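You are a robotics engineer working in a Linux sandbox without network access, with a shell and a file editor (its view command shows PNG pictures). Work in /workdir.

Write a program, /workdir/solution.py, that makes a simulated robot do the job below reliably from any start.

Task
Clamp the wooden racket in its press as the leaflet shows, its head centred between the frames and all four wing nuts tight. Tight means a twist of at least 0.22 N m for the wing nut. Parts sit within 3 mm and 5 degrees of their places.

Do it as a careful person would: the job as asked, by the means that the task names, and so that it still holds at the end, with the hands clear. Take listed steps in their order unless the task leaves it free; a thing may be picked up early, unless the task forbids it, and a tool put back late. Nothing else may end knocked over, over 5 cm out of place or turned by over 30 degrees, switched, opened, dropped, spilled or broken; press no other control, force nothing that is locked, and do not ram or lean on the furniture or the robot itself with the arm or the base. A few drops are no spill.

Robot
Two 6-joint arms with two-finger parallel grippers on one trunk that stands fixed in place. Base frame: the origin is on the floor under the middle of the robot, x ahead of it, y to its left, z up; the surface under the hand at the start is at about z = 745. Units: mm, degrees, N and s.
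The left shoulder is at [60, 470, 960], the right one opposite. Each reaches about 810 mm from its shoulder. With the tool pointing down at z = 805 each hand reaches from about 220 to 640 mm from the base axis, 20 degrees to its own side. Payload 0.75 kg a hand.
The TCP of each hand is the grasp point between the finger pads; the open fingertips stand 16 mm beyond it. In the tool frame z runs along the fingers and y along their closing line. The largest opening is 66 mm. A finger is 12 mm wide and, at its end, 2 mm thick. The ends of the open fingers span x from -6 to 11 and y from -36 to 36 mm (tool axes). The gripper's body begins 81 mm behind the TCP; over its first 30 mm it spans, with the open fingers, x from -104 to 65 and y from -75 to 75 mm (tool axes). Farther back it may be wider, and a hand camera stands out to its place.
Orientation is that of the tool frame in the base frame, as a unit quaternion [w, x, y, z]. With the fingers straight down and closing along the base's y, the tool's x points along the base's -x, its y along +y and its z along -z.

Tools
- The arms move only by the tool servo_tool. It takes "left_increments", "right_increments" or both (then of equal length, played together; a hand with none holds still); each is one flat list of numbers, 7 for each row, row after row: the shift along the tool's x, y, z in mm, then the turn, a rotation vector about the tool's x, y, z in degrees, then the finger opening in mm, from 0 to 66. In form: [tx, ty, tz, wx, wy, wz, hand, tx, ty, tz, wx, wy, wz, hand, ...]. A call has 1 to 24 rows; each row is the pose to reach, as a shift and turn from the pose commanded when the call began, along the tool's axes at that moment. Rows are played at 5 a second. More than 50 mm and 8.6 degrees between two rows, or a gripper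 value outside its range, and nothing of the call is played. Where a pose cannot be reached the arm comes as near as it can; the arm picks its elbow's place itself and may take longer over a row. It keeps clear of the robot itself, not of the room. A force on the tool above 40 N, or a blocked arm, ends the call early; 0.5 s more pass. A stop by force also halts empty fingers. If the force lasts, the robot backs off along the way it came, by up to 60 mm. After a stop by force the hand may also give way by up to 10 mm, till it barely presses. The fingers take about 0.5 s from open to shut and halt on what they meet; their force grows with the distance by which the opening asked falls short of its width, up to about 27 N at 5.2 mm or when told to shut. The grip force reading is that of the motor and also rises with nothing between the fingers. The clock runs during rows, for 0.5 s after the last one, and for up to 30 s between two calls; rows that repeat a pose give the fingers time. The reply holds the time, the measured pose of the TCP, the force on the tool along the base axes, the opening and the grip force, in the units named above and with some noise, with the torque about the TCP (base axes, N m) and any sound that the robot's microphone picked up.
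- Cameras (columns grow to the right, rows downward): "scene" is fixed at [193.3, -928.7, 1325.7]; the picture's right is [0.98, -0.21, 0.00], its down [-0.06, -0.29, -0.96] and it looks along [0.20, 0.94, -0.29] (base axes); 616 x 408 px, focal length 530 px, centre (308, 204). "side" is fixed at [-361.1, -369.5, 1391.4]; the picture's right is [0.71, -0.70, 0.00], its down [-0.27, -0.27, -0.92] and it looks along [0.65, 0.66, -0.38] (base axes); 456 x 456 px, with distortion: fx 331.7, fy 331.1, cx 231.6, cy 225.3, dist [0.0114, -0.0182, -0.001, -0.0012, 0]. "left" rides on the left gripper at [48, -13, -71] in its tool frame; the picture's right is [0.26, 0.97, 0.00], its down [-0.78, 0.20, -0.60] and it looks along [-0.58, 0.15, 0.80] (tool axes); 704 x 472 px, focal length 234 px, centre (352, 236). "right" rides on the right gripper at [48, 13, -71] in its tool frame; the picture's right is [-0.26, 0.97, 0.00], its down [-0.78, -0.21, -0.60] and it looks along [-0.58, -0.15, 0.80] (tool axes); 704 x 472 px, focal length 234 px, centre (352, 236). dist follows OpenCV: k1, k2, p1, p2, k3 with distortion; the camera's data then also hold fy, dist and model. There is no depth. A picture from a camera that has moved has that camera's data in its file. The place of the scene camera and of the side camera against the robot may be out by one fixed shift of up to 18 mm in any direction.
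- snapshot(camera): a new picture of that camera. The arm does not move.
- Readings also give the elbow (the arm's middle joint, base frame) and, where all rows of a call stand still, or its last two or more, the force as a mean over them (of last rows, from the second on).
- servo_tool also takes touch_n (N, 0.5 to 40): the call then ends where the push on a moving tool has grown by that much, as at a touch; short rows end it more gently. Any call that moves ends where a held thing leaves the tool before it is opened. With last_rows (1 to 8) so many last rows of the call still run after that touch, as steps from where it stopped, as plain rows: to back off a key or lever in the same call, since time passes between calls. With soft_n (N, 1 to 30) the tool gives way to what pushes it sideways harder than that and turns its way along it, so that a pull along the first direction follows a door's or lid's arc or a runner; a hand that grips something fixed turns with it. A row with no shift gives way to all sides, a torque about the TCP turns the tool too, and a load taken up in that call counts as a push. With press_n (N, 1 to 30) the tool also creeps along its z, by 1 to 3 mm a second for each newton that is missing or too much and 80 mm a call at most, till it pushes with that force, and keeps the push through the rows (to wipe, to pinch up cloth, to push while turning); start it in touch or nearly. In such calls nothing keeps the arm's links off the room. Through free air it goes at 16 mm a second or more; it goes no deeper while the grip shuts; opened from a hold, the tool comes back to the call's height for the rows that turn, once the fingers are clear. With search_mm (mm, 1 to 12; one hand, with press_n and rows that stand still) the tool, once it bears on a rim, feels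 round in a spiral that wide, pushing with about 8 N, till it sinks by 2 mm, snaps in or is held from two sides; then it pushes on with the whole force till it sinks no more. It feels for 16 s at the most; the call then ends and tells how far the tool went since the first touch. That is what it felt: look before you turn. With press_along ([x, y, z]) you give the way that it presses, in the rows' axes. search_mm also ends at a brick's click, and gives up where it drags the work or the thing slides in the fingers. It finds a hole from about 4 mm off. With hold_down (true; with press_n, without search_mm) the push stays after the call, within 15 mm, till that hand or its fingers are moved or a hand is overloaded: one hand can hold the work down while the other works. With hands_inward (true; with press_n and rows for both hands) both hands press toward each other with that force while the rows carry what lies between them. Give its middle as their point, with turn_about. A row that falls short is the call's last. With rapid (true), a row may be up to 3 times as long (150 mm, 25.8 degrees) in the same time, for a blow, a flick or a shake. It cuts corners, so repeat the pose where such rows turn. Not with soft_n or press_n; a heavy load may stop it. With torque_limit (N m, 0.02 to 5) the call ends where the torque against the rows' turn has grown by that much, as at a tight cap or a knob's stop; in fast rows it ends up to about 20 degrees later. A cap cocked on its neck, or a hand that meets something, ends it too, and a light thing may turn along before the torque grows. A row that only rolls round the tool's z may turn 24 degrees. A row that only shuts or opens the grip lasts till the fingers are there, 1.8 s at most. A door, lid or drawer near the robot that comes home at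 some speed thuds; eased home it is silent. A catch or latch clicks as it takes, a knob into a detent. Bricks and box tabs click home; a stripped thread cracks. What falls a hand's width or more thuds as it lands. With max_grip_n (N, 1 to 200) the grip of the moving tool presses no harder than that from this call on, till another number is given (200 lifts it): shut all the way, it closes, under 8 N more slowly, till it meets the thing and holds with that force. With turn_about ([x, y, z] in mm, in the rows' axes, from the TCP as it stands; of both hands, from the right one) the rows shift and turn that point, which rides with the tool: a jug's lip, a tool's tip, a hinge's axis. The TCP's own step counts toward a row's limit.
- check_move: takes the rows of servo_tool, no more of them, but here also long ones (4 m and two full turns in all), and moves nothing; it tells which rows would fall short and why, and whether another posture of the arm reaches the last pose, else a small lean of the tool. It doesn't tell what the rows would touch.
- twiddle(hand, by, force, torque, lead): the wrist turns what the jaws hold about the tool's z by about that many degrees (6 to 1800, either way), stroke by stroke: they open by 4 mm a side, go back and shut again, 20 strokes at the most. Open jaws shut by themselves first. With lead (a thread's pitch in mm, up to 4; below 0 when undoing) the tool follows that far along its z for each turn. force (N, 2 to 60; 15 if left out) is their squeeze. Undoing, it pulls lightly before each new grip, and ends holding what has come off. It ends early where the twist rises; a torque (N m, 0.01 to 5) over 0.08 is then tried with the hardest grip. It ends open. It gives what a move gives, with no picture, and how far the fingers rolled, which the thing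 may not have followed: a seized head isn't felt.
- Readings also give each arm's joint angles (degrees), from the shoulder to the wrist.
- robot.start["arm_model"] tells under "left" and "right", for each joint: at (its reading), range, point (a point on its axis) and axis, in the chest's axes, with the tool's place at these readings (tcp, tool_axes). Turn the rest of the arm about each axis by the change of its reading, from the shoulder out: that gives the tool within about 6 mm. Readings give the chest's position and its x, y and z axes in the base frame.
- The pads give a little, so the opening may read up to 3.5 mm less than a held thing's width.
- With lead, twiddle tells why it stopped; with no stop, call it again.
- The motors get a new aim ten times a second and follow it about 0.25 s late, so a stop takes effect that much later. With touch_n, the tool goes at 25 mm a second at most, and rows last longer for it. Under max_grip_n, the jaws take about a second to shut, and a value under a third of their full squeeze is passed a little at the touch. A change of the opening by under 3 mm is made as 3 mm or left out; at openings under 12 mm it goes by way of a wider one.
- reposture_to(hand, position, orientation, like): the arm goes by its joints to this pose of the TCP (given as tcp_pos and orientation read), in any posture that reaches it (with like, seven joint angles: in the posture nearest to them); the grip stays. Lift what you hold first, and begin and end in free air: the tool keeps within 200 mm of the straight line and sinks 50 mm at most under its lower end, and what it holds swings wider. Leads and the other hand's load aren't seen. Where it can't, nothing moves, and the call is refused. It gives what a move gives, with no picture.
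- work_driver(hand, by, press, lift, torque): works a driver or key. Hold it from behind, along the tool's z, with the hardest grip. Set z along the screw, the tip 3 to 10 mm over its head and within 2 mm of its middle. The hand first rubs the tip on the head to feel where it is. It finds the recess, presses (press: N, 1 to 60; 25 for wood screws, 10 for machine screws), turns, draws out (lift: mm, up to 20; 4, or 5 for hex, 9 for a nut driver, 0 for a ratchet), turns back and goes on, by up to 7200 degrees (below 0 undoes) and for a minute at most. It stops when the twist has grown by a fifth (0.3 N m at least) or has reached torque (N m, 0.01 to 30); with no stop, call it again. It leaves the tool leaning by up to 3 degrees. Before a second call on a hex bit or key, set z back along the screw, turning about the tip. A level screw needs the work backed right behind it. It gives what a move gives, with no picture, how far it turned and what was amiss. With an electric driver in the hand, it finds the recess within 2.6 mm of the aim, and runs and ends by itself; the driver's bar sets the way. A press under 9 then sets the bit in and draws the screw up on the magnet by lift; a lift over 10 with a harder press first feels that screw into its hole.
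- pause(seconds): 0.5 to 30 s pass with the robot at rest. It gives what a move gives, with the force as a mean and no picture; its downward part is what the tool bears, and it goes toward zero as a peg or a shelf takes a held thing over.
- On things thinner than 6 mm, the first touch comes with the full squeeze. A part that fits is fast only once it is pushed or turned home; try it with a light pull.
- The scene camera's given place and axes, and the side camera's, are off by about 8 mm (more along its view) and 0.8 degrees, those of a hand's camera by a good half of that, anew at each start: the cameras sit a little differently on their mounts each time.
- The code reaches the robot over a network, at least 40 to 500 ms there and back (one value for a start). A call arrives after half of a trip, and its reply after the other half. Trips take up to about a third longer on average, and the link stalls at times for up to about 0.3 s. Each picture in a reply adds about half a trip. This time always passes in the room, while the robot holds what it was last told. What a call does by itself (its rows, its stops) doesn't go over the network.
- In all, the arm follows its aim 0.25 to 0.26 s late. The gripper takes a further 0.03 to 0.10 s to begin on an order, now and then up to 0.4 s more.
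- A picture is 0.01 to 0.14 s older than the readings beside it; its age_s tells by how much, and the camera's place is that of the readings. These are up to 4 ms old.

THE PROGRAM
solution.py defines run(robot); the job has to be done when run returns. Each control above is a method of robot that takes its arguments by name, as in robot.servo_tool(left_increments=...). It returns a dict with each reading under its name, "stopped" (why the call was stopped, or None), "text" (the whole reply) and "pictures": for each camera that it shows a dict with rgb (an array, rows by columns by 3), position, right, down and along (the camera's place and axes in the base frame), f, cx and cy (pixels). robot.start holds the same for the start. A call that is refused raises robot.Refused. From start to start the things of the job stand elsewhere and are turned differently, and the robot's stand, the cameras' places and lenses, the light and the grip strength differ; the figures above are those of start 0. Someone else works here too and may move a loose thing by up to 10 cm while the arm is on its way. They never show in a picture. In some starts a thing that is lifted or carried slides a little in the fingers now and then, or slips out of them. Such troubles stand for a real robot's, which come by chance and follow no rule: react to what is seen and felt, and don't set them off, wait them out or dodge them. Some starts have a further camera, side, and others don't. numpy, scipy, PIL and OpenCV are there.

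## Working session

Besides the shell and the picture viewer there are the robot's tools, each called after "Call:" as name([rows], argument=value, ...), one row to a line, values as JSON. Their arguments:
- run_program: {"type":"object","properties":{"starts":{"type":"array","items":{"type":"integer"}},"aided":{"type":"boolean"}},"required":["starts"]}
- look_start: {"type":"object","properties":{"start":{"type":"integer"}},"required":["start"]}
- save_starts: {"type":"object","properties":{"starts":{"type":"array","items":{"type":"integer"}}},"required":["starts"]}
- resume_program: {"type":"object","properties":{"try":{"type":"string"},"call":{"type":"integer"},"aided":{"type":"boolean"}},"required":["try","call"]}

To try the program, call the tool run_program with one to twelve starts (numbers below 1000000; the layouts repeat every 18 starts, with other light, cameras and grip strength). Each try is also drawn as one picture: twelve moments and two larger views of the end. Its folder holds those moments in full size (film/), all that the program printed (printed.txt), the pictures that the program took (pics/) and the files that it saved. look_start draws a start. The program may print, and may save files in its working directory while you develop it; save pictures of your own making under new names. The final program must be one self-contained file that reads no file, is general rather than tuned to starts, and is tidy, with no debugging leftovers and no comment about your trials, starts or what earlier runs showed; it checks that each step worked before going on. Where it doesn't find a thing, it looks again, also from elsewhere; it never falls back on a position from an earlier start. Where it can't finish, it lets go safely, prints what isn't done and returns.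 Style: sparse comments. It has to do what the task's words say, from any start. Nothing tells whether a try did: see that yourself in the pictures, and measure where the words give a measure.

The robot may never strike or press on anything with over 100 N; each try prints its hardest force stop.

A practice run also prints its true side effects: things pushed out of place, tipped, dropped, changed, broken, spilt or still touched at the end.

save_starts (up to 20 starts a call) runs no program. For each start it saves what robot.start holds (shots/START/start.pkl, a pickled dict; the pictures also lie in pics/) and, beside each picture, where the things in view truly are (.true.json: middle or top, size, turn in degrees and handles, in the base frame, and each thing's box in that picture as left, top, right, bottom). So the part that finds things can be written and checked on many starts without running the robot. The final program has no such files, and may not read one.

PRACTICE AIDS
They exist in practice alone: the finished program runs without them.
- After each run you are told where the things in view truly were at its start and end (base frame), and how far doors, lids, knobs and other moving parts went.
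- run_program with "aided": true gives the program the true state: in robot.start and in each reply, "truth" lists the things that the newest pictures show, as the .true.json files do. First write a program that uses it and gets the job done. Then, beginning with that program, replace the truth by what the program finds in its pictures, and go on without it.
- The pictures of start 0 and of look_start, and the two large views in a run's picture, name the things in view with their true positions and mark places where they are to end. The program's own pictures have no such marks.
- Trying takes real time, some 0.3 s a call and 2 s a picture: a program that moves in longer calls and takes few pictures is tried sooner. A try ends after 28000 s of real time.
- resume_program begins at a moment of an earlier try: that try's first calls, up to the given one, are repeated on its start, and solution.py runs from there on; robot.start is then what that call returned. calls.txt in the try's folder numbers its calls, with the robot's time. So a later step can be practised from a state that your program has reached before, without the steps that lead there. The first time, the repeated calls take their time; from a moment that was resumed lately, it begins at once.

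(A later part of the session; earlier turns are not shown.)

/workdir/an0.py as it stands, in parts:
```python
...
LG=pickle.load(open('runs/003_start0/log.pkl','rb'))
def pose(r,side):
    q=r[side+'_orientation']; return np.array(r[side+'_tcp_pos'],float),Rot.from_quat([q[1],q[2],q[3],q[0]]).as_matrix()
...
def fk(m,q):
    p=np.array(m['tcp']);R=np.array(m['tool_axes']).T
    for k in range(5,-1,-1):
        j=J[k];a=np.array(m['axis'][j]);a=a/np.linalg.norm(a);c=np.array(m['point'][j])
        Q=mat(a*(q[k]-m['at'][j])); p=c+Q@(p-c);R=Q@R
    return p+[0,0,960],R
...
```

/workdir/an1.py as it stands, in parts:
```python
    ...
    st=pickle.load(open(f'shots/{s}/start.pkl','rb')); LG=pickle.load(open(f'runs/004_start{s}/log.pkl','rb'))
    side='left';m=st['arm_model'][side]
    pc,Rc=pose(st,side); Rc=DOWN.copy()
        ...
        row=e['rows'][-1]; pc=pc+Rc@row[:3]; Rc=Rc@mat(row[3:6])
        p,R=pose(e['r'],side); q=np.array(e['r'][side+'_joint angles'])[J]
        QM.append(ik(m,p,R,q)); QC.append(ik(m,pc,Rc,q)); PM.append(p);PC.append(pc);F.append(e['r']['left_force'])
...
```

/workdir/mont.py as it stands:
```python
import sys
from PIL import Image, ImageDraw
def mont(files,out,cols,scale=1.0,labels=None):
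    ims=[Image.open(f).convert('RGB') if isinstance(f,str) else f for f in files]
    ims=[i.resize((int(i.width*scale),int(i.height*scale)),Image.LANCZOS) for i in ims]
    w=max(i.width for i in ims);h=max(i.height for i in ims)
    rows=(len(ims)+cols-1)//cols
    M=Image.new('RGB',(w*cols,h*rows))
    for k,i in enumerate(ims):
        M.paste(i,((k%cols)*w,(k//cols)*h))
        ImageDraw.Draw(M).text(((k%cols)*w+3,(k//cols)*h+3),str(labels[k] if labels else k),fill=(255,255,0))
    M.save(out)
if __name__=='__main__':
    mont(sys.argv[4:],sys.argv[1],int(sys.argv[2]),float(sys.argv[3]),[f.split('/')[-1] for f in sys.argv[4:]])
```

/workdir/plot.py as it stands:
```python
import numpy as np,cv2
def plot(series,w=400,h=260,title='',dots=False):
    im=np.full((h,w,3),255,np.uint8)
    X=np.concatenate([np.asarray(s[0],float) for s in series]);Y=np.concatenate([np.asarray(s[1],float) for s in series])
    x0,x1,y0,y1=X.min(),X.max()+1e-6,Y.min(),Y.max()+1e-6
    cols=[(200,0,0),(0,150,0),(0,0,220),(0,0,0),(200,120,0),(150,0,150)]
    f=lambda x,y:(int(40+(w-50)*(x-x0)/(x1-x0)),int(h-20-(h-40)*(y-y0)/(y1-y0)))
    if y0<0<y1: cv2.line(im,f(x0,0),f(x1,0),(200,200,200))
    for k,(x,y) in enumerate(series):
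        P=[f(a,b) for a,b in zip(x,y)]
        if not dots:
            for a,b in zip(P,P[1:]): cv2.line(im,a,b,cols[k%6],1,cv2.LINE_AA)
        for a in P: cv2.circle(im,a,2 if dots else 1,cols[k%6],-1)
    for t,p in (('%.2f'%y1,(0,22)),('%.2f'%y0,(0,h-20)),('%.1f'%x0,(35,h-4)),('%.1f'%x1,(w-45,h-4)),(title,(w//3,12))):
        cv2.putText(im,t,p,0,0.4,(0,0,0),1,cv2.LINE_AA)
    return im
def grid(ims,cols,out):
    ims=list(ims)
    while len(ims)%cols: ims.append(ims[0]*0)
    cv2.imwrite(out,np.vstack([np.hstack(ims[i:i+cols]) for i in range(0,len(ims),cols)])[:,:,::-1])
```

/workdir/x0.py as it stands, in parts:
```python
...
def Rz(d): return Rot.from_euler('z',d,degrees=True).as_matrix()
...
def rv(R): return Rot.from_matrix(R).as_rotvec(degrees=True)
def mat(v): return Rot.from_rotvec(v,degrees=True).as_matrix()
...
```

View /workdir/v/a.png

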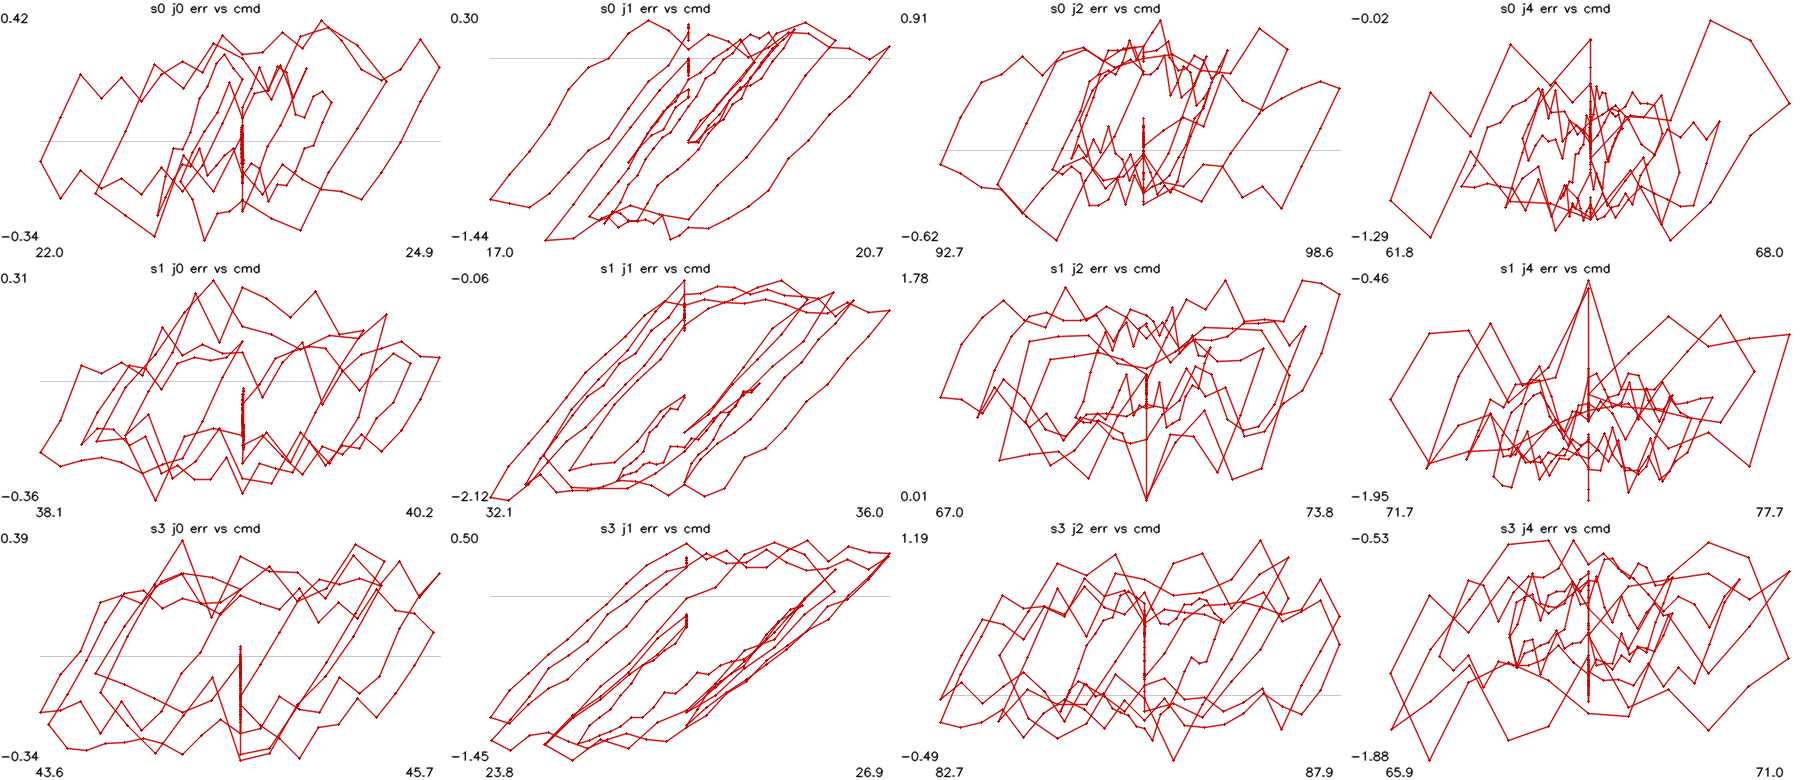

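```bash
cd /workdir; python3 - <<'E'
import pickle
from PIL import Image
from mont import mont
L={e['name']:e for e in pickle.load(open('runs/003_start0/log.pkl','rb')) if 'pic' in e}
M={e['name']+e['side'][0]:e for e in pickle.load(open('runs/004_start1/log.pkl','rb')) if 'pic' in e}
c=lambda e,x,y,w,s:Image.fromarray(e['pic']['rgb']).crop((x,y,x+w,y+w)).resize((480,480),Image.BICUBIC)
mont([c(L['stud2'],265,215,120,4),c(L['stud2'],250,330,96,5),c(L['top2'],270,175,120,4),c(L['top'],320,110,120,4),
 c(M['open0l'],260,140,160,3),c(M['open14l'],260,140,160,3),c(M['open22l'],260,140,160,3),c(M['open66l'],240,110,200,3)],'v/a.png',4)
E
```

```text
(no output)
```

View /workdir/v/a.png

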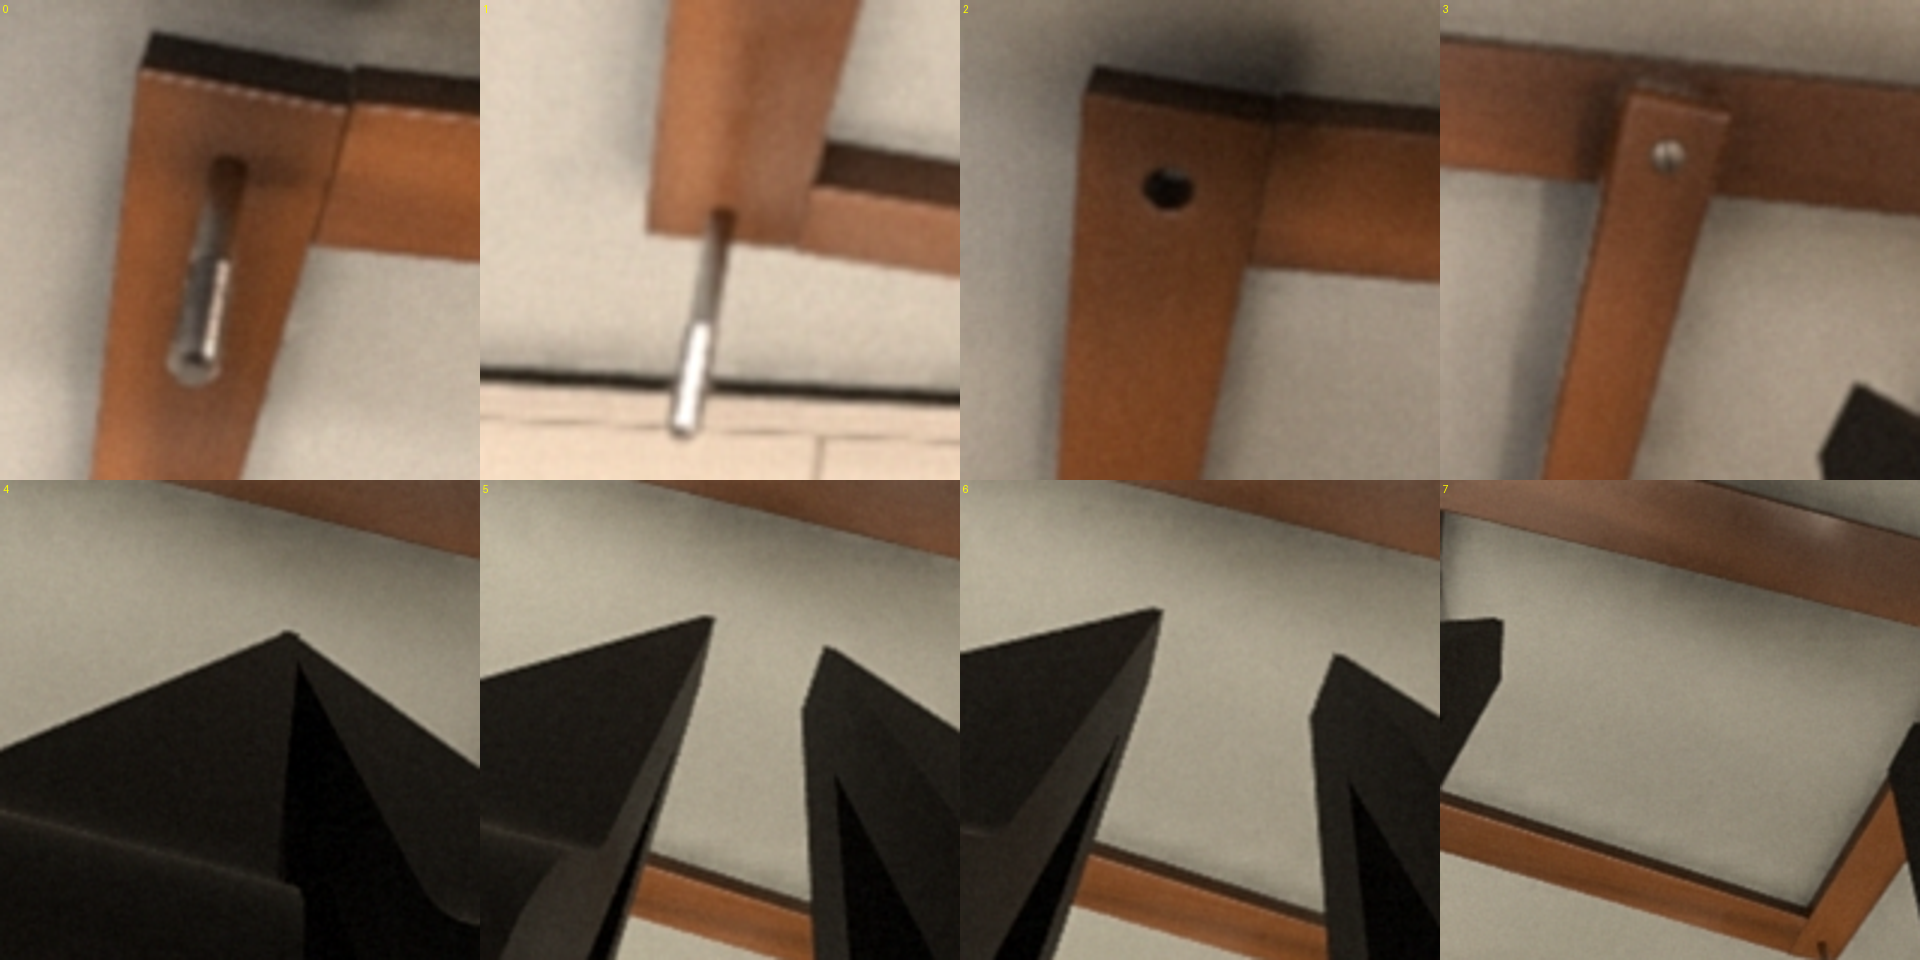

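```bash
cd /workdir; cat > an2.py <<'E'
from an0 import *
from PIL import Image
from mont import mont
import cv2
ims=[]
for side in ('left','right'):
  acc=[]
  for s in range(18):
    st=pickle.load(open(f'shots/{s}/start.pkl','rb')); P=st['pictures'][side]
    p,R=pose(st,side); C=np.array([P['right'],P['down'],P['along']]).T
    if s<6: print(side,s,R.T@(P['position']-p),(R.T@C).T.ravel().round(3),P['f'],P['cx'],P['cy'],P['rgb'].shape,[k for k in P if k in('dist','fy')])
    acc.append(cv2.resize(P['rgb'],(704,472)).astype(float))
  print([ (pickle.load(open(f'shots/{s}/start.pkl','rb'))['pictures'][side]['f']) for s in range(18)])
  ims.append(Image.fromarray(np.clip(np.mean(acc,0)*1.6,0,255).astype(np.uint8)))
mont(ims,'v/a.png',2)
E
python3 an2.py
```

```text
left 0 [ 47.64 -12.53 -71.02] [ 0.26  0.97 -0.   -0.78  0.2  -0.59 -0.57  0.15  0.8 ] 234.5 352.0 236.0 (472, 704, 3) []
left 1 [ 48.1  -12.98 -70.76] [ 0.26  0.97 -0.   -0.78  0.21 -0.6  -0.58  0.15  0.8 ] 234.5 352.0 236.0 (472, 704, 3) []
left 2 [ 47.6  -12.64 -70.89] [ 0.26  0.97  0.   -0.78  0.21 -0.6  -0.58  0.15  0.8 ] 234.5 352.0 236.0 (472, 704, 3) []
left 3 [ 47.86 -12.83 -71.18] [ 0.26  0.97  0.   -0.78  0.21 -0.6  -0.58  0.15  0.8 ] 234.5 352.0 236.0 (472, 704, 3) []
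left 4 [ 47.56 -12.94 -70.89] [ 0.26  0.97 -0.   -0.78  0.2  -0.6  -0.58  0.15  0.8 ] 234.5 352.0 236.0 (472, 704, 3) []
left 5 [ 47.74 -12.7  -70.79] [ 0.26  0.97  0.   -0.78  0.21 -0.6  -0.58  0.15  0.8 ] 234.5 352.0 236.0 (472, 704, 3) []
[234.5, 234.5, 234.5, 234.5, 234.5, 234.5, 234.5, 234.5, 234.5, 234.5, 234.5, 234.5, 234.5, 234.5, 234.5, 234.5, 234.5, 234.5]
right 0 [ 48.97  12.69 -71.8 ] [-0.26  0.97  0.   -0.78 -0.21 -0.6  -0.58 -0.15  0.8 ] 234.5 352.0 236.0 (472, 704, 3) []
right 1 [ 47.21  13.16 -72.17] [-0.26  0.97  0.   -0.78 -0.2  -0.6  -0.58 -0.15  0.8 ] 234.5 352.0 236.0 (472, 704, 3) []
right 2 [ 48.9   12.38 -72.19] [-0.26  0.97  0.   -0.78 -0.21 -0.6  -0.58 -0.15  0.8 ] 234.5 352.0 236.0 (472, 704, 3) []
right 3 [ 48.82  12.93 -72.07] [-0.26  0.97  0.   -0.78 -0.21 -0.6  -0.58 -0.15  0.8 ] 234.5 352.0 236.0 (472, 704, 3) []
right 4 [ 48.92  13.43 -72.28] [-0.26  0.97 -0.   -0.78 -0.21 -0.6  -0.58 -0.15  0.8 ] 234.5 352.0 236.0 (472, 704, 3) []
right 5 [ 49.3   12.98 -72.19] [-0.26  0.97 -0.   -0.78 -0.2  -0.6  -0.58 -0.15  0.8 ] 234.5 352.0 236.0 (472, 704, 3) []
[234.5, 234.5, 234.5, 234.5, 234.5, 234.5, 234.5, 234.5, 234.5, 234.5, 234.5, 234.5, 234.5, 234.5, 234.5, 234.5, 234.5, 234.5]
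```

View /workdir/v/a.png

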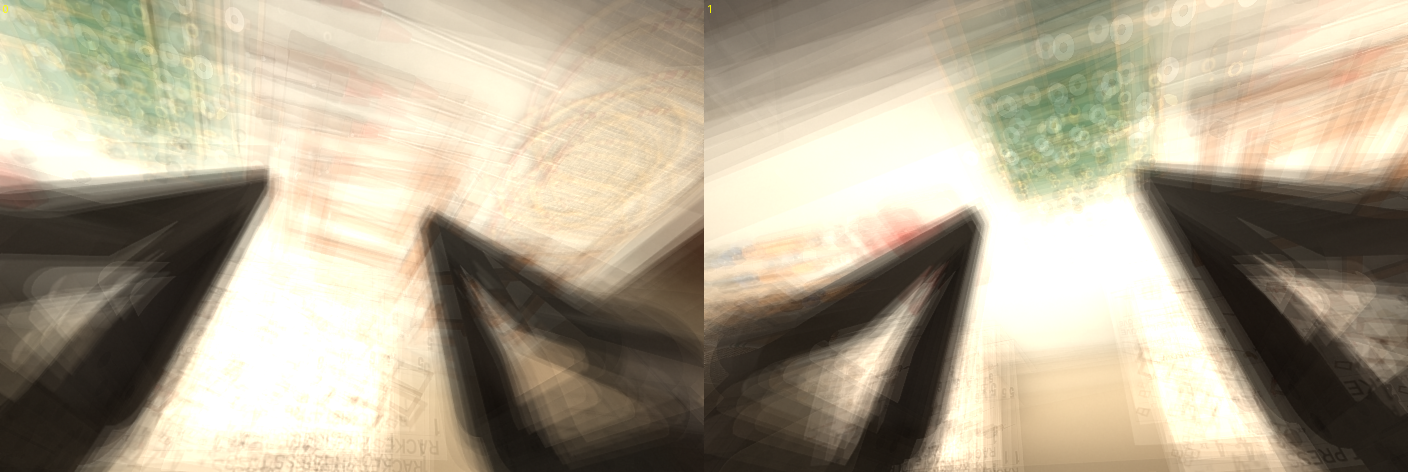

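```bash
cd /workdir; cat > vis0.py <<'E'
from an0 import *
import cv2,json,glob
from scipy.ndimage import map_coordinates,gaussian_filter1d
def truth(s):
    best=max((json.load(open(f))['things'] for f in glob.glob(f'/workdir/shots/{s}/pics/*.true.json')),key=len)
    T={}
    for t in best:T.setdefault(t['name'],[]).append(t)
    return T
F_,CX,CY=234.5,351.5,235.5
def proj(c,C,P):
    X=(P-c)@C; z=np.maximum(X[...,2:3],1)
    return X[...,:2]/z*F_+[CX,CY]
def ring_edges(c,g,step=4):
    a,b,ai,bi,h=g; P=[];N=[];I=[]
    for inner,(u,v) in enumerate(((a,b),(ai,bi))):
        for ax in (0,1):
            for sg in (1,-1):
                d,l=((u,v),(v,u))[ax]; l0=((113,133),(83,105))[inner][1-ax]
                t=np.arange(-l0+6,l0-5,step)
                n=np.zeros(3);n[ax]=sg*(-1 if inner else 1)
                p=np.zeros((len(t),3));p[:,ax]=sg*d;p[:,1-ax]=t
                p[:,2]=0 if (c[ax]-sg*d)*n[ax]>0 else h
                P.append(p);N.append(np.tile(n,(len(t),1)));I+=[inner*2+ax]*len(t)
    return np.vstack(P),np.vstack(N)
def felt_edges(c,g,step=4):
    P=[];N=[]
    for ax in (0,1):
        for sg in (1,-1):
            t=np.arange(-(107,89)[ax]+4,(107,89)[ax]-3,step); n=np.zeros(3);n[ax]=sg
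            p=np.zeros((len(t),3));p[:,ax]=sg*g[ax];p[:,1-ax]=t;p[:,2]=9
            P.append(p);N.append(np.tile(n,(len(t),1)))
    return np.vstack(P),np.vstack(N)
def measure(rgb,c,C,P,N,w,kind):
    uv=proj(c,C,P); T=np.cross(N,[0,0,1.]); t=proj(c,C,P+T)-uv; o=proj(c,C,P+N)-uv
    n=np.c_[t[:,1],-t[:,0]]; n/=np.linalg.norm(n,axis=1)[:,None]+1e-9; n*=np.sign((n*o).sum(1))[:,None]
    s=np.arange(-w-4,w+4.01,0.5); S=uv[:,None]+n[:,None]*s[None,:,None]
    ok=(((P-c)@C)[:,2]>30)&(uv>4).all(1)&(uv<[699,467]).all(1)
    pr=cv2.remap(rgb,S[...,0].astype(np.float32),S[...,1].astype(np.float32),cv2.INTER_LINEAR,borderMode=cv2.BORDER_REPLICATE)
    ch=2 if kind=='wood' else 0
    g=gaussian_filter1d(pr[...,ch],1.4,axis=1,order=1)[:,8:-8]*2
    ins=pr[:,2:-14]+3;out=pr[:,14:-2]+3; ins2=pr[:,:-16]+3
    if kind=='wood':
        good=(np.log(ins[...,0]/ins[...,2])-np.log(out[...,0]/out[...,2])>0.2)&(ins[...,0]>25)
    else:
        good=(np.log(ins[...,1]/ins[...,0])>0.12)&(np.log(out[...,0]/out[...,2])>0.35)
    sc=g*good; k=np.clip(sc.argmax(1),1,g.shape[1]-2); i=np.arange(len(P))
    a,b,d=g[i,k-1],g[i,k],g[i,k+1]
    ok&=(sc[i,k]>6)&(b>=a)&(b>=d)
    off=s[8:-8][k]+0.25*(a-d)/np.minimum(a-2*b+d,-1e-6)
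    return uv+n*off[:,None],n,ok
def fit(rgb,c,C,obj,g,kind,ws=(25,14,7,4,3)):
    E=ring_edges if kind=='wood' else felt_edges
    o,O=obj; c=O.T@(c-o);C=O.T@C; c0,C0=c.copy(),C.copy(); x=np.zeros(7)
    for w in ws:
        c,C=c0+x[:3],mat(x[3:6])@C0
        P,N=E(c,g); m,n,ok=measure(rgb,c,C,P,N,w,kind)
        if ok.sum()<20: return None
        def f(x): return np.r_[((proj(c0+x[:3],mat(x[3:6])@C0,P[ok])-m[ok])*n[ok]).sum(1)+x[6],x[:3]/30,x[3:6]/5,x[6]/.3]
        r=least_squares(f,x,loss='cauchy',f_scale=max(w/6,.3)); x=r.x
    res=r.fun[:-7]; good=np.abs(res)<0.8
    idx=np.nonzero(ok)[0][good]
    return dict(c=c0+x[:3],C=mat(x[3:6])@C0,c0=c0,C0=C0,idx=idx,m=m[idx],n=n[idx],rms=res[good].std(),x=x,nok=ok.sum(),cov=np.linalg.inv(r.jac.T@r.jac))
def getobj(t): return np.array([*t['centre'][:2],745.]),Rz(t['yaw']+90)
G={'wood':[113,133,83,105,9],'felt':[89.5,107]}
if __name__=='__main__':
    for s in (0,1,3):
        T=truth(s); LG=[e for e in pickle.load(open(f'runs/004_start{s}/log.pkl','rb')) if 'pic' in e]; out=[]
        last={}
        for e in LG:
            P=e['pic'];kind='wood' if e['side']=='left' else 'felt'
            obj=getobj(T['studded press frame' if kind=='wood' else 'fittings board'][0])
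            c=P['position'];C=np.array([P['right'],P['down'],P['along']]).T
            rgb=cv2.GaussianBlur(P['rgb'].astype(np.float32),(0,0),0.7)
            best=None
            for d in ([0,0,0],[3,0,0],[-3,0,0],[0,3,0],[0,-3,0]):
                r=fit(rgb,c,mat(d)@C,obj,G[kind],kind)
                if r and (best is None or len(r['idx'])>len(best['idx'])): best=r
            if best:
                best.update(e={k:v for k,v in e.items() if k!='pic'},kind=kind,obj=obj,rc=c,rC=C); out.append(best)
                if s==0 and len(out)%5==0: print(e['name'],len(best['idx']),best['nok'],round(best['rms'],2),obj[1]@best['c']+obj[0]-c,rv(obj[1]@best['C']@C.T),best['x'][6].round(2))
        pickle.dump(out,open(f'fit{s}.pkl','wb'))
E
time python3 vis0.py
```

```text
open0 138 201 0.28 [-48.83  35.62 -12.35] [-4.74 -9.73 -8.72] -0.36
st0 169 256 0.27 [-37.31  71.39  -2.19] [-12.16  -6.46  -9.87] 0.69
st1 166 250 0.26 [-35.82  67.65  -2.81] [-11.76  -6.41  -9.67] 0.64
st1 170 263 0.28 [-37.98  72.56   1.49] [-12.32  -6.22  -9.86] 0.7
st2 168 252 0.28 [-35.55  67.17  -1.44] [-11.67  -6.23  -9.73] 0.73
st2 173 257 0.29 [-37.95  71.79  -2.43] [-12.26  -6.71  -9.73] 0.75
st4 169 255 0.27 [-37.47  70.96  -2.  ] [-12.32  -6.61  -9.69] 0.66
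st5 171 256 0.28 [-37.2   70.87  -2.41] [-12.09  -6.59  -9.87] 0.74
cal 153 214 0.28 [-25.62  51.69 -26.92] [-9.7  -8.99 -8.98] 0.97
cal 174 234 0.32 [-59.58  89.12  -2.17] [-14.62 -10.17  -8.55] 1.03
cal 185 211 0.26 [  2.96 108.23  19.31] [-14.31   0.04  -4.21] 1.52
cal 187 225 0.24 [  8.52  44.51 -10.8 ] [-8.44 -1.94 -2.54] -0.27
cal 212 249 0.24 [-27.67  63.28  17.46] [-14.11  -5.21  -3.86] 0.9
cal 131 131 0.09 [-7.71  0.3  -1.9 ] [-0.94 -2.39  6.26] -0.05
cal 116 117 0.08 [-6.   -0.65 -0.93] [-1.48 -1.92  6.73] -0.01
cal 120 120 0.06 [-0.58 -1.7   0.4 ] [-2.16 -2.26  7.01] 0.0
cal 101 103 0.09 [-6.06  1.14  0.1 ] [-1.98 -1.27  6.28] -0.01
open14 102 103 0.06 [ 2.11 -0.47  0.95] [-2.29 -2.88  6.98] -0.02
real	0m50.982s
user	0m50.606s
sys	0m0.438s
```

```bash
cd /workdir; cat > an3.py <<'E'
from vis0 import *
import vis0
from plot import grid
re=vis0.ring_edges
def outer(c,g):
    P,N=re(c,g); k=((P*N).sum(1)>0); return P[k],N[k]
vis0.ring_edges=outer
def rect(rgb,c,C,z,hx,hy,sc):
    X,Y=np.meshgrid(np.arange(-hx,hx,1/sc),np.arange(hy,-hy,-1/sc))
    uv=proj(c,C,np.stack([X,Y,X*0+z],-1)).astype(np.float32)
    return cv2.remap(rgb,uv[...,0],uv[...,1],cv2.INTER_CUBIC)
T=truth(0); LG={e['name']:e for e in pickle.load(open(f'runs/003_start0/log.pkl','rb')) if 'pic' in e}
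ims=[]
for nm,ob in (('frame_hi','studded press frame'),('fr','studded press frame'),('top','top press frame')):
    P=LG[nm]['pic'];c=P['position'];C=np.array([P['right'],P['down'],P['along']]).T
    rgb=cv2.GaussianBlur(P['rgb'].astype(np.float32),(0,0),0.7);obj=getobj(T[ob][0])
    best=max((fit(rgb,c,mat(d)@C,obj,G['wood'],'wood') or {'idx':[]} for d in ([0,0,0],[3,0,0],[-3,0,0],[0,3,0],[0,-3,0],[0,0,4],[0,0,-4])),key=lambda r:len(r['idx']))
    print(len(best['idx']),best['nok'],best['rms'],best['x'])
    im=rect(P['rgb'],best['c'],best['C'],9,130,150,2.4)
    for x in range(-120,121,10): cv2.line(im,(int((x+130)*2.4),330),(int((x+130)*2.4),345+10*(x%50==0)),(0,0,255))
    for y in range(-140,141,10): cv2.line(im,(300,int((150-y)*2.4)),(315+10*(y%50==0),int((150-y)*2.4)),(0,0,255))
    ims.append(im)
grid(ims,3,'v/a.png')
E
python3 an3.py
```

```text
105 124 0.20053451786367477 [-18.9   33.46  -2.2   -6.04  -4.62  -1.34  -0.  ]
136 140 0.15110428577609059 [-41.3   91.93 -88.4  -13.51 -18.01 -12.29  -0.  ]
123 146 0.23970005283828907 [-39.97  87.4  -14.95 -12.02  -5.54 -11.72  -0.01]
```

View /workdir/v/a.png

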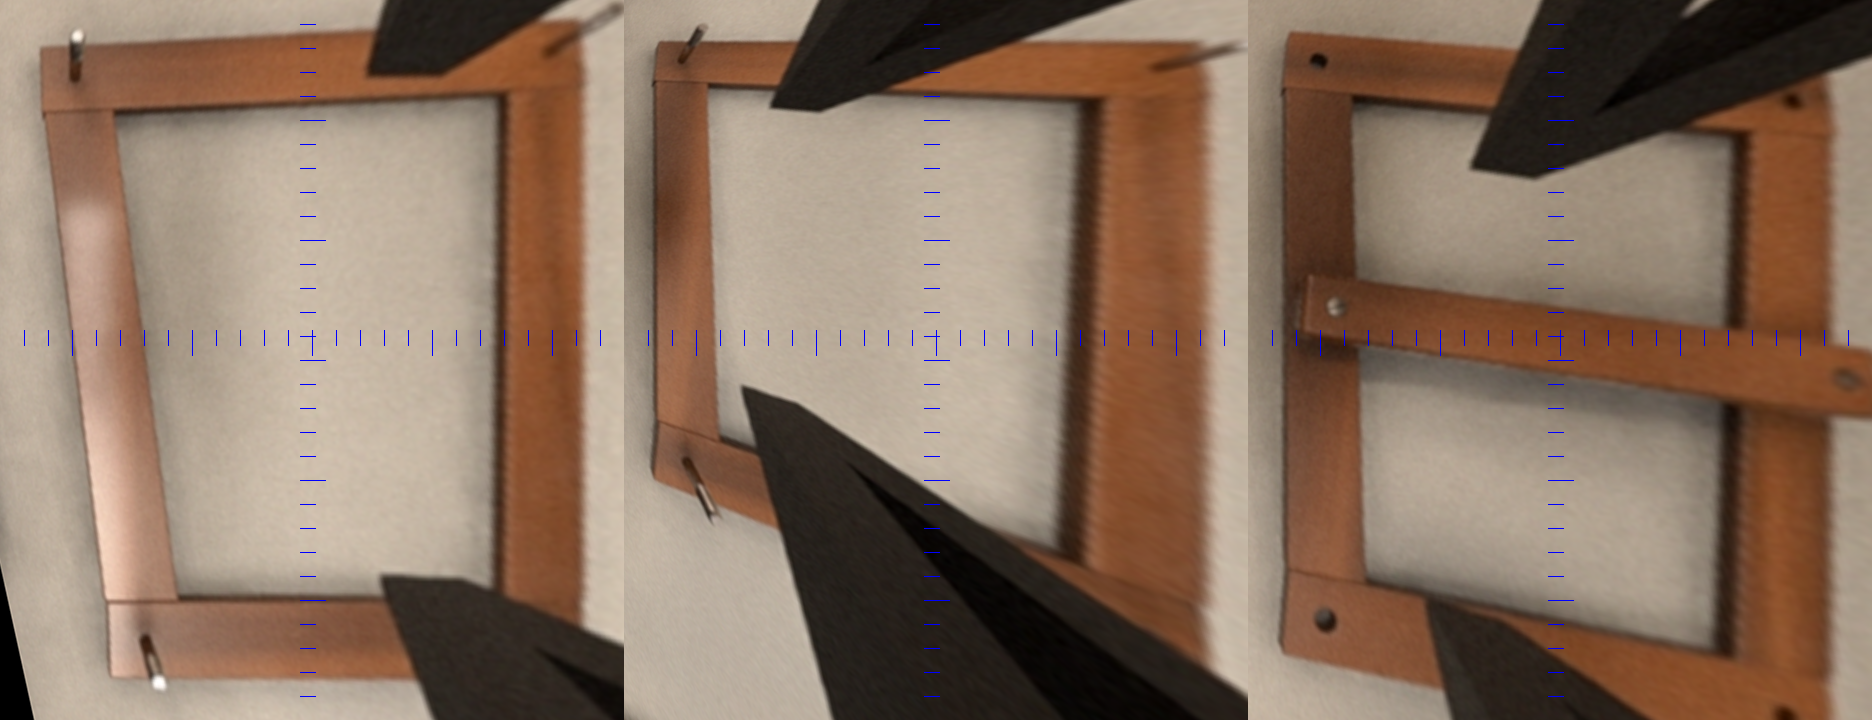

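```bash
cd /workdir; python3 - <<'E'
s=open('vis0.py').read()
i=s.index('def ring_edges');j=s.index('def felt_edges')
s=s[:i]+'''def ring_edges(c,g,step=4):
    a,a2,ai,ai2,bi,bi2,h=g; P=[];N=[]
    for sg,poly in ((1,[(a,133),(-a,133),(-a2,-133),(a2,-133)]),(-1,[(ai,bi),(-ai,bi),(-ai2,-bi2),(ai2,-bi2)])):
        for k in range(4):
            A,B=np.array(poly[k],float),np.array(poly[(k+1)%4],float); m=((52,62,40,62),(38,48,26,48))[sg<0][k]
            t=np.linspace(.04,.96,m)[:,None]; d=(B-A)/np.linalg.norm(B-A); n=sg*np.array([d[1],-d[0],0])
            z=0 if (c[:2]-A)@n[:2]>0 else h
            P.append(np.c_[A+t*(B-A),np.full(m,z)]);N.append(np.tile(n,(m,1)))
    return np.vstack(P),np.vstack(N)
'''+s[j:]
s=s.replace("'wood':[113,133,83,105,9]","'wood':[113,86,81,60,103,103,9]")
s=s.replace("for d in ([0,0,0],[3,0,0],[-3,0,0],[0,3,0],[0,-3,0]):\n","for d in ([0,0,0],[3,0,0],[-3,0,0],[0,3,0],[0,-3,0]):\n                if best and len(best['idx'])>0.93*best['nok']: break\n")
open('vis0.py','w').write(s)
E
cat > an4.py <<'E'
from vis0 import *
from scipy.sparse import lil_matrix
def geom(fits,E,g0,free):
    g0=np.array(g0,float);n=len(fits);k=len(free)
    def f(x):
        g=g0.copy();g[free]+=x[:k];out=[]
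        for i,r in enumerate(fits):
            y=x[k+1+6*i:k+7+6*i];P,N=E(r['c'],g)
            out.append(((proj(r['c']+y[:3],mat(y[3:])@r['C'],P[r['idx']])-r['m'])*r['n']).sum(1)+x[k]);out.append(y/10)
        return np.concatenate(out)
    S=lil_matrix((sum(len(r['idx'])+6 for r in fits),k+1+6*n));a=0
    for i,r in enumerate(fits):
        b=a+len(r['idx'])+6;S[a:b,:k+1]=1;S[a:b,k+1+6*i:k+7+6*i]=1;a=b
    from scipy.optimize._numdiff import approx_derivative
    x=np.zeros(k+1+6*n)
    for it in range(6):
        r=f(x);Jm=approx_derivative(f,x,method='2-point',abs_step=1e-4,sparsity=S).toarray();w=1/(1+(r/.3)**2)
        x-=np.linalg.solve(Jm.T@(Jm*w[:,None])+1e-6*np.eye(len(x)),Jm.T@(w*r))
    g=g0.copy();g[free]+=x[:k];return g,x[k],np.median(np.abs(f(x)))*1.48
if __name__=='__main__':
  for s in (0,1,3):
    Fs=[r for r in pickle.load(open(f'fit{s}.pkl','rb')) if r['e']['name']=='cal']
    print(geom([r for r in Fs if r['kind']=='wood'],ring_edges,G['wood'],list(range(7))))
    print(geom([r for r in Fs if r['kind']=='felt'],felt_edges,G['felt'],[0]))
E
python3 vis0.py | head -12; python3 an4.py
```

```text
open0 206 231 0.34 [-3.12  5.24  1.59] [-1.38 -1.4  -2.1 ] 0.1
st0 224 294 0.3 [ 6.09 -4.15  2.68] [ 0.41  0.95 -1.71] 0.12
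st1 234 288 0.36 [ 5.78 -3.58  2.69] [ 0.31  0.88 -1.67] 0.06
st1 236 302 0.32 [ 6.12 -4.08  2.45] [ 0.45  0.92 -1.69] 0.12
st2 234 287 0.35 [ 5.86 -3.47  2.35] [ 0.32  0.84 -1.65] 0.03
st2 223 297 0.31 [ 6.39 -3.78  2.49] [ 0.4   0.91 -1.72] 0.08
st4 215 291 0.3 [ 6.43 -3.81  2.35] [ 0.29  0.87 -1.72] 0.1
st5 227 295 0.34 [ 6.17 -3.86  2.49] [ 0.44  0.87 -1.75] 0.05
cal 227 293 0.34 [ 6.8  -0.09  6.07] [ 0.18  0.4  -1.43] -0.2
cal 198 289 0.33 [10.68  0.73  2.73] [-0.75  2.02 -3.05] -0.24
cal 208 209 0.21 [-0.29 -0.84 -5.29] [-0.29 -0.81 -2.75] -0.21
cal 227 228 0.18 [-5.44  2.91  2.56] [-0.19 -1.35 -2.65] -0.05
(array([114.51,  89.91,  81.55,  62.55, 102.65, 102.45,   8.25]), np.float64(-0.23942936076144836), np.float64(0.1235518925580019))
(array([ 89.41, 107.  ]), np.float64(-0.08924297142604509), np.float64(0.05969058572402074))
(array([114.54,  89.91,  81.68,  62.69, 102.83, 102.51,   8.62]), np.float64(-0.19739190527032566), np.float64(0.1266557743308965))
(array([ 89.41, 107.  ]), np.float64(-0.09687947711082322), np.float64(0.057730374919008676))
(array([114.63,  89.93,  81.66,  62.67, 102.71, 102.51,   8.54]), np.float64(-0.23225848881685185), np.float64(0.1218721044768192))
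(array([ 89.4, 107. ]), np.float64(-0.12225836369133279), np.float64(0.0542615272569509))
```

```bash
cd /workdir; sed -i "s/'wood':\[113,86,81,60,103,103,9\],'felt':\[89.5,107\]/'wood':[114.6,89.9,81.7,62.7,102.7,102.5,8.5],'felt':[89.4,107]/" vis0.py; python3 vis0.py | head -0; python3 vis0.py >/dev/null; python3 an4.py | head -6
cat > an5.py <<'E'
from vis0 import *
np.set_printoptions(precision=2,suppress=True,linewidth=220)
def frames(m,q):
    A=[];Cc=[];Q=np.eye(3);t=np.array([0,0,960.])
    for k in range(6):
        j=J[k];a=np.array(m['axis'][j]);a=a/np.linalg.norm(a);c=np.array(m['point'][j])
        A.append(Q@a);Cc.append(Q@c+t);M=mat(a*(q[k]-m['at'][j]));t=t+Q@(c-M@c);Q=Q@M
    return np.array(A),np.array(Cc),Q@m['tcp']+t,Q@np.array(m['tool_axes']).T
def load(s,side):
    st=pickle.load(open(f'shots/{s}/start.pkl','rb'));m=st['arm_model'][side]
    Fs=[r for r in pickle.load(open(f'fit{s}.pkl','rb')) if r['e']['side']==side and len(r['idx'])>0.85*r['nok']]
    for r in Fs:
        q=np.array(r['e']['r'][side+'_joint angles'])[J]; r['q']=q
        A,Cc,p,R=frames(m,q); r['A']=A;r['Cc']=Cc;r['R']=R;r['p']=p
        o,O=r['obj']; r['tc']=O@r['c']+o; r['tC']=O@r['C']
        g=np.array([0,0,-1.])
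        pts=[(Cc[1]+Cc[2])/2,(Cc[2]+Cc[4])/2,p-R[:,2]*110-R[:,0]*10];ms=[.9,.8,1.0]
        r['tau']=np.array([sum(ms[i]*np.cross(pts[i]-Cc[k],g)@A[k] for i in range(3) if i>=(0,0,1,2,2,2)[k]) for k in range(6)])/100
    return m,Fs
def resid(x,Fs,use):
    out=[]
    for r in Fs:
        dq=x[:6]+x[6:12]*r['tau']*use[0]+x[21:27]*r['dir']*use[1]
        c,C=r['rc'],r['rC']; c=c+r['R']@x[12:15]; C=mat(r['R']@x[15:18])@C
        for k in range(5,-1,-1):
            M=mat(r['A'][k]*dq[k]);c=r['Cc'][k]+M@(c-r['Cc'][k]);C=M@C
        o=r['obj'][0];M=Rz(x[20]);tc=o+M@(r['tc']-o)+[x[18],x[19],0]
        out.append(np.r_[tc-c,rv(M@r['tC']@C.T)])
    return np.array(out)
if __name__=='__main__':
  for s in (0,1,3):
    for side in ('left','right'):
        m,Fs=load(s,side)
        LG=[e for e in pickle.load(open(f'runs/004_start{s}/log.pkl','rb')) if e['side']==side and 'rows' in e]
        Q=np.array([e['r'][side+'_joint angles'] for e in LG])[:,J];ck=[e['r']['clock'] for e in LG]
        D=np.zeros_like(Q)
        for i in range(1,len(Q)): D[i]=np.clip(D[i-1]+(Q[i]-Q[i-1])/.5,-1,1)
        for r in Fs: r['dir']=D[ck.index(r['e']['r']['clock'])]
        Fs=[r for r in Fs if r['e']['name']=='cal']+[r for r in Fs if r['e']['name'][:2]=='st'][::4]
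        print('==',s,side,len(Fs),'raw',resid(np.zeros(27),Fs,(0,0)).mean(0))
        for use in ((0,0),(1,0),(1,1)):
            sg=np.r_[[3]*6,[1]*6,[3]*3,[.5]*3,.4,.4,.4,[.5]*6]
            f=lambda x:np.r_[(resid(x,Fs,use)/[.5,.5,.5,.15,.15,.15]).ravel(),x/sg]
            x=least_squares(f,np.zeros(27)).x
            print(use,resid(x,Fs,use).std(0))
        print('  off',x[:6],'comp',x[6:12],'mount',x[12:18],'back',x[21:])
E
python3 an5.py
```

```text
(array([114.71,  90.23,  81.58,  62.73, 102.61, 102.47,   8.36]), np.float64(-0.295426389126361), np.float64(0.13008020267086304))
(array([ 89.41, 107.  ]), np.float64(-0.09763436927602567), np.float64(0.05814527959271075))
(array([114.7 ,  90.27,  81.8 ,  62.91, 102.86, 102.6 ,   8.76]), np.float64(-0.22615446975181608), np.float64(0.12352079619400111))
(array([ 89.41, 107.  ]), np.float64(-0.10375350099753312), np.float64(0.05637939128110916))
(array([114.72,  90.19,  81.7 ,  62.81, 102.72, 102.54,   8.54]), np.float64(-0.24100099501741412), np.float64(0.12628575544164014))
(array([ 89.4, 107. ]), np.float64(-0.1233367024353723), np.float64(0.052991260173761205))
== 0 left 33 raw [-2.28  4.03  1.56 -1.26 -0.73 -2.52]
(0, 0) [1.23 0.75 0.65 0.15 0.23 0.07]
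(1, 0) [1.14 0.78 0.54 0.15 0.26 0.07]
(1, 1) [1.14 0.77 0.53 0.15 0.26 0.08]
  off [-0.54 -0.49 -1.28  1.54 -1.33 -3.59] comp [-0.    0.01  0.49 -0.22 -0.17 -0.55] mount [ 1.1   0.87 -1.98 -0.68 -0.13  0.07] back [ 0.03 -0.03 -0.01  0.01 -0.06 -0.03]
== 0 right 20 raw [-2.09 -0.76 -0.13 -1.78 -2.12  6.67]
(0, 0) [0.23 0.29 0.2  0.04 0.02 0.02]
(1, 0) [0.21 0.27 0.12 0.04 0.02 0.02]
(1, 1) [0.2  0.26 0.13 0.04 0.03 0.02]
  off [ 1.2   0.79 -0.36 -2.97  0.1  -4.33] comp [-0.   -0.02 -0.11  0.14  0.11 -0.11] mount [ 1.59 -0.68 -2.4   0.04  0.19 -0.1 ] back [0.   0.02 0.03 0.01 0.02 0.01]
== 1 left 33 raw [ 8.18  4.63 -8.43  0.38  3.08  4.97]
(0, 0) [1.88 1.51 4.41 0.6  0.98 0.24]
(1, 0) [1.69 1.24 4.17 0.55 0.87 0.25]
(1, 1) [1.66 1.13 4.15 0.52 0.85 0.24]
  off [-1.2  -1.57  8.19  1.13  2.8   4.24] comp [-0.    0.32 -2.46 -0.98  1.3   1.14] mount [-2.79  0.75  6.81  0.51  0.74 -0.22] back [-0.03  0.15  0.09 -0.08  0.25  0.05]
== 1 right 20 raw [-6.87  7.55 -2.22  0.71 -3.08  2.43]
(0, 0) [0.48 0.72 0.59 0.06 0.03 0.08]
(1, 0) [0.48 0.72 0.39 0.09 0.06 0.04]
(1, 1) [0.39 0.56 0.36 0.09 0.07 0.08]
  off [ 1.64 -2.01  2.18 -1.96 -3.37 -0.61] comp [ 0.    0.13 -0.17  0.74  0.34 -0.46] mount [-1.12  4.2   1.03 -0.08  0.12 -0.13] back [ 0.1  -0.01 -0.03 -0.02 -0.03  0.  ]
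== 3 left 33 raw [6.51 7.54 2.27 2.82 2.75 1.74]
(0, 0) [0.67 1.11 0.73 0.15 0.14 0.09]
(1, 0) [0.72 1.14 0.56 0.18 0.13 0.08]
(1, 1) [0.71 1.12 0.53 0.17 0.14 0.09]
  off [-0.89  1.99 -1.49 -0.11  3.45  1.37] comp [ 0.   -0.08  0.09 -0.66 -0.31  0.25] mount [ 0.    3.75 -5.98 -0.34  0.22 -0.13] back [-0.04 -0.    0.04  0.01  0.02  0.03]
== 3 right 20 raw [-1.88  2.82 -4.44 -0.35 -0.05 -0.92]
(0, 0) [0.21 0.32 0.26 0.11 0.04 0.04]
(1, 0) [0.26 0.27 0.25 0.09 0.05 0.04]
(1, 1) [0.24 0.26 0.24 0.09 0.06 0.04]
  off [ 0.2   0.27 -0.15 -0.43 -0.38  1.51] comp [ 0.   -0.05  0.07  0.36 -0.27  0.07] mount [1.83 2.45 3.71 0.31 0.53 0.  ] back [0.01 0.03 0.02 0.   0.01 0.01]Exception ignored on flushing sys.stdout:
BrokenPipeError: [Errno 32] Broken pipe
```

```bash
cd /workdir; cat > an6.py <<'E'
from an5 import *
from plot import grid
def rect(rgb,c,C,z,hx,hy,sc):
    X,Y=np.meshgrid(np.arange(-hx,hx,1/sc),np.arange(hy,-hy,-1/sc))
    P=np.stack([X,Y,X*0+z],-1);uv=proj(c,C,P).astype(np.float32)
    im=cv2.remap(rgb,uv[...,0],uv[...,1],cv2.INTER_CUBIC).astype(float)
    w=(im.max(-1)>55)*1e8/np.linalg.norm(P-c,axis=-1)**4
    return im,w
if __name__=='__main__':
  ims=[]
  for z in (8.5,46):
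    S=0;W=0
    for s in (0,3):
        LG=[e for e in pickle.load(open(f'runs/004_start{s}/log.pkl','rb')) if 'pic' in e and e['side']=='left']
        pics={e['r']['clock']:e['pic']['rgb'] for e in LG}
        for r in pickle.load(open(f'fit{s}.pkl','rb')):
            if r['kind']=='wood' and r['e']['name']=='cal' and len(r['idx'])>.95*r['nok']:
                im,w=rect(pics[r['e']['r']['clock']],r['c'],r['C'],z,125,145,6);S=S+im*w[...,None];W=W+w
    im=(S/(W[...,None]+1e-9)).astype(np.uint8)
    for (x,y) in ((-98,118),(98,118),(-76,-118),(76,-118)):
        u,v=int((x+125)*6),int((145-y)*6);t=np.ascontiguousarray(cv2.resize(im[v-150:v+150,u-150:u+150],(450,450)))
        for k in range(-20,21,5):
            cv2.line(t,(225+9*k,0),(225+9*k,12),(0,0,255));cv2.line(t,(0,225+9*k),(12,225+9*k),(0,0,255))
        cv2.drawMarker(t,(225,225),(0,255,0),0,12);ims.append(t)
  grid(ims,4,'v/a.png')
E
python3 an6.py
```

```text
(no output)
```

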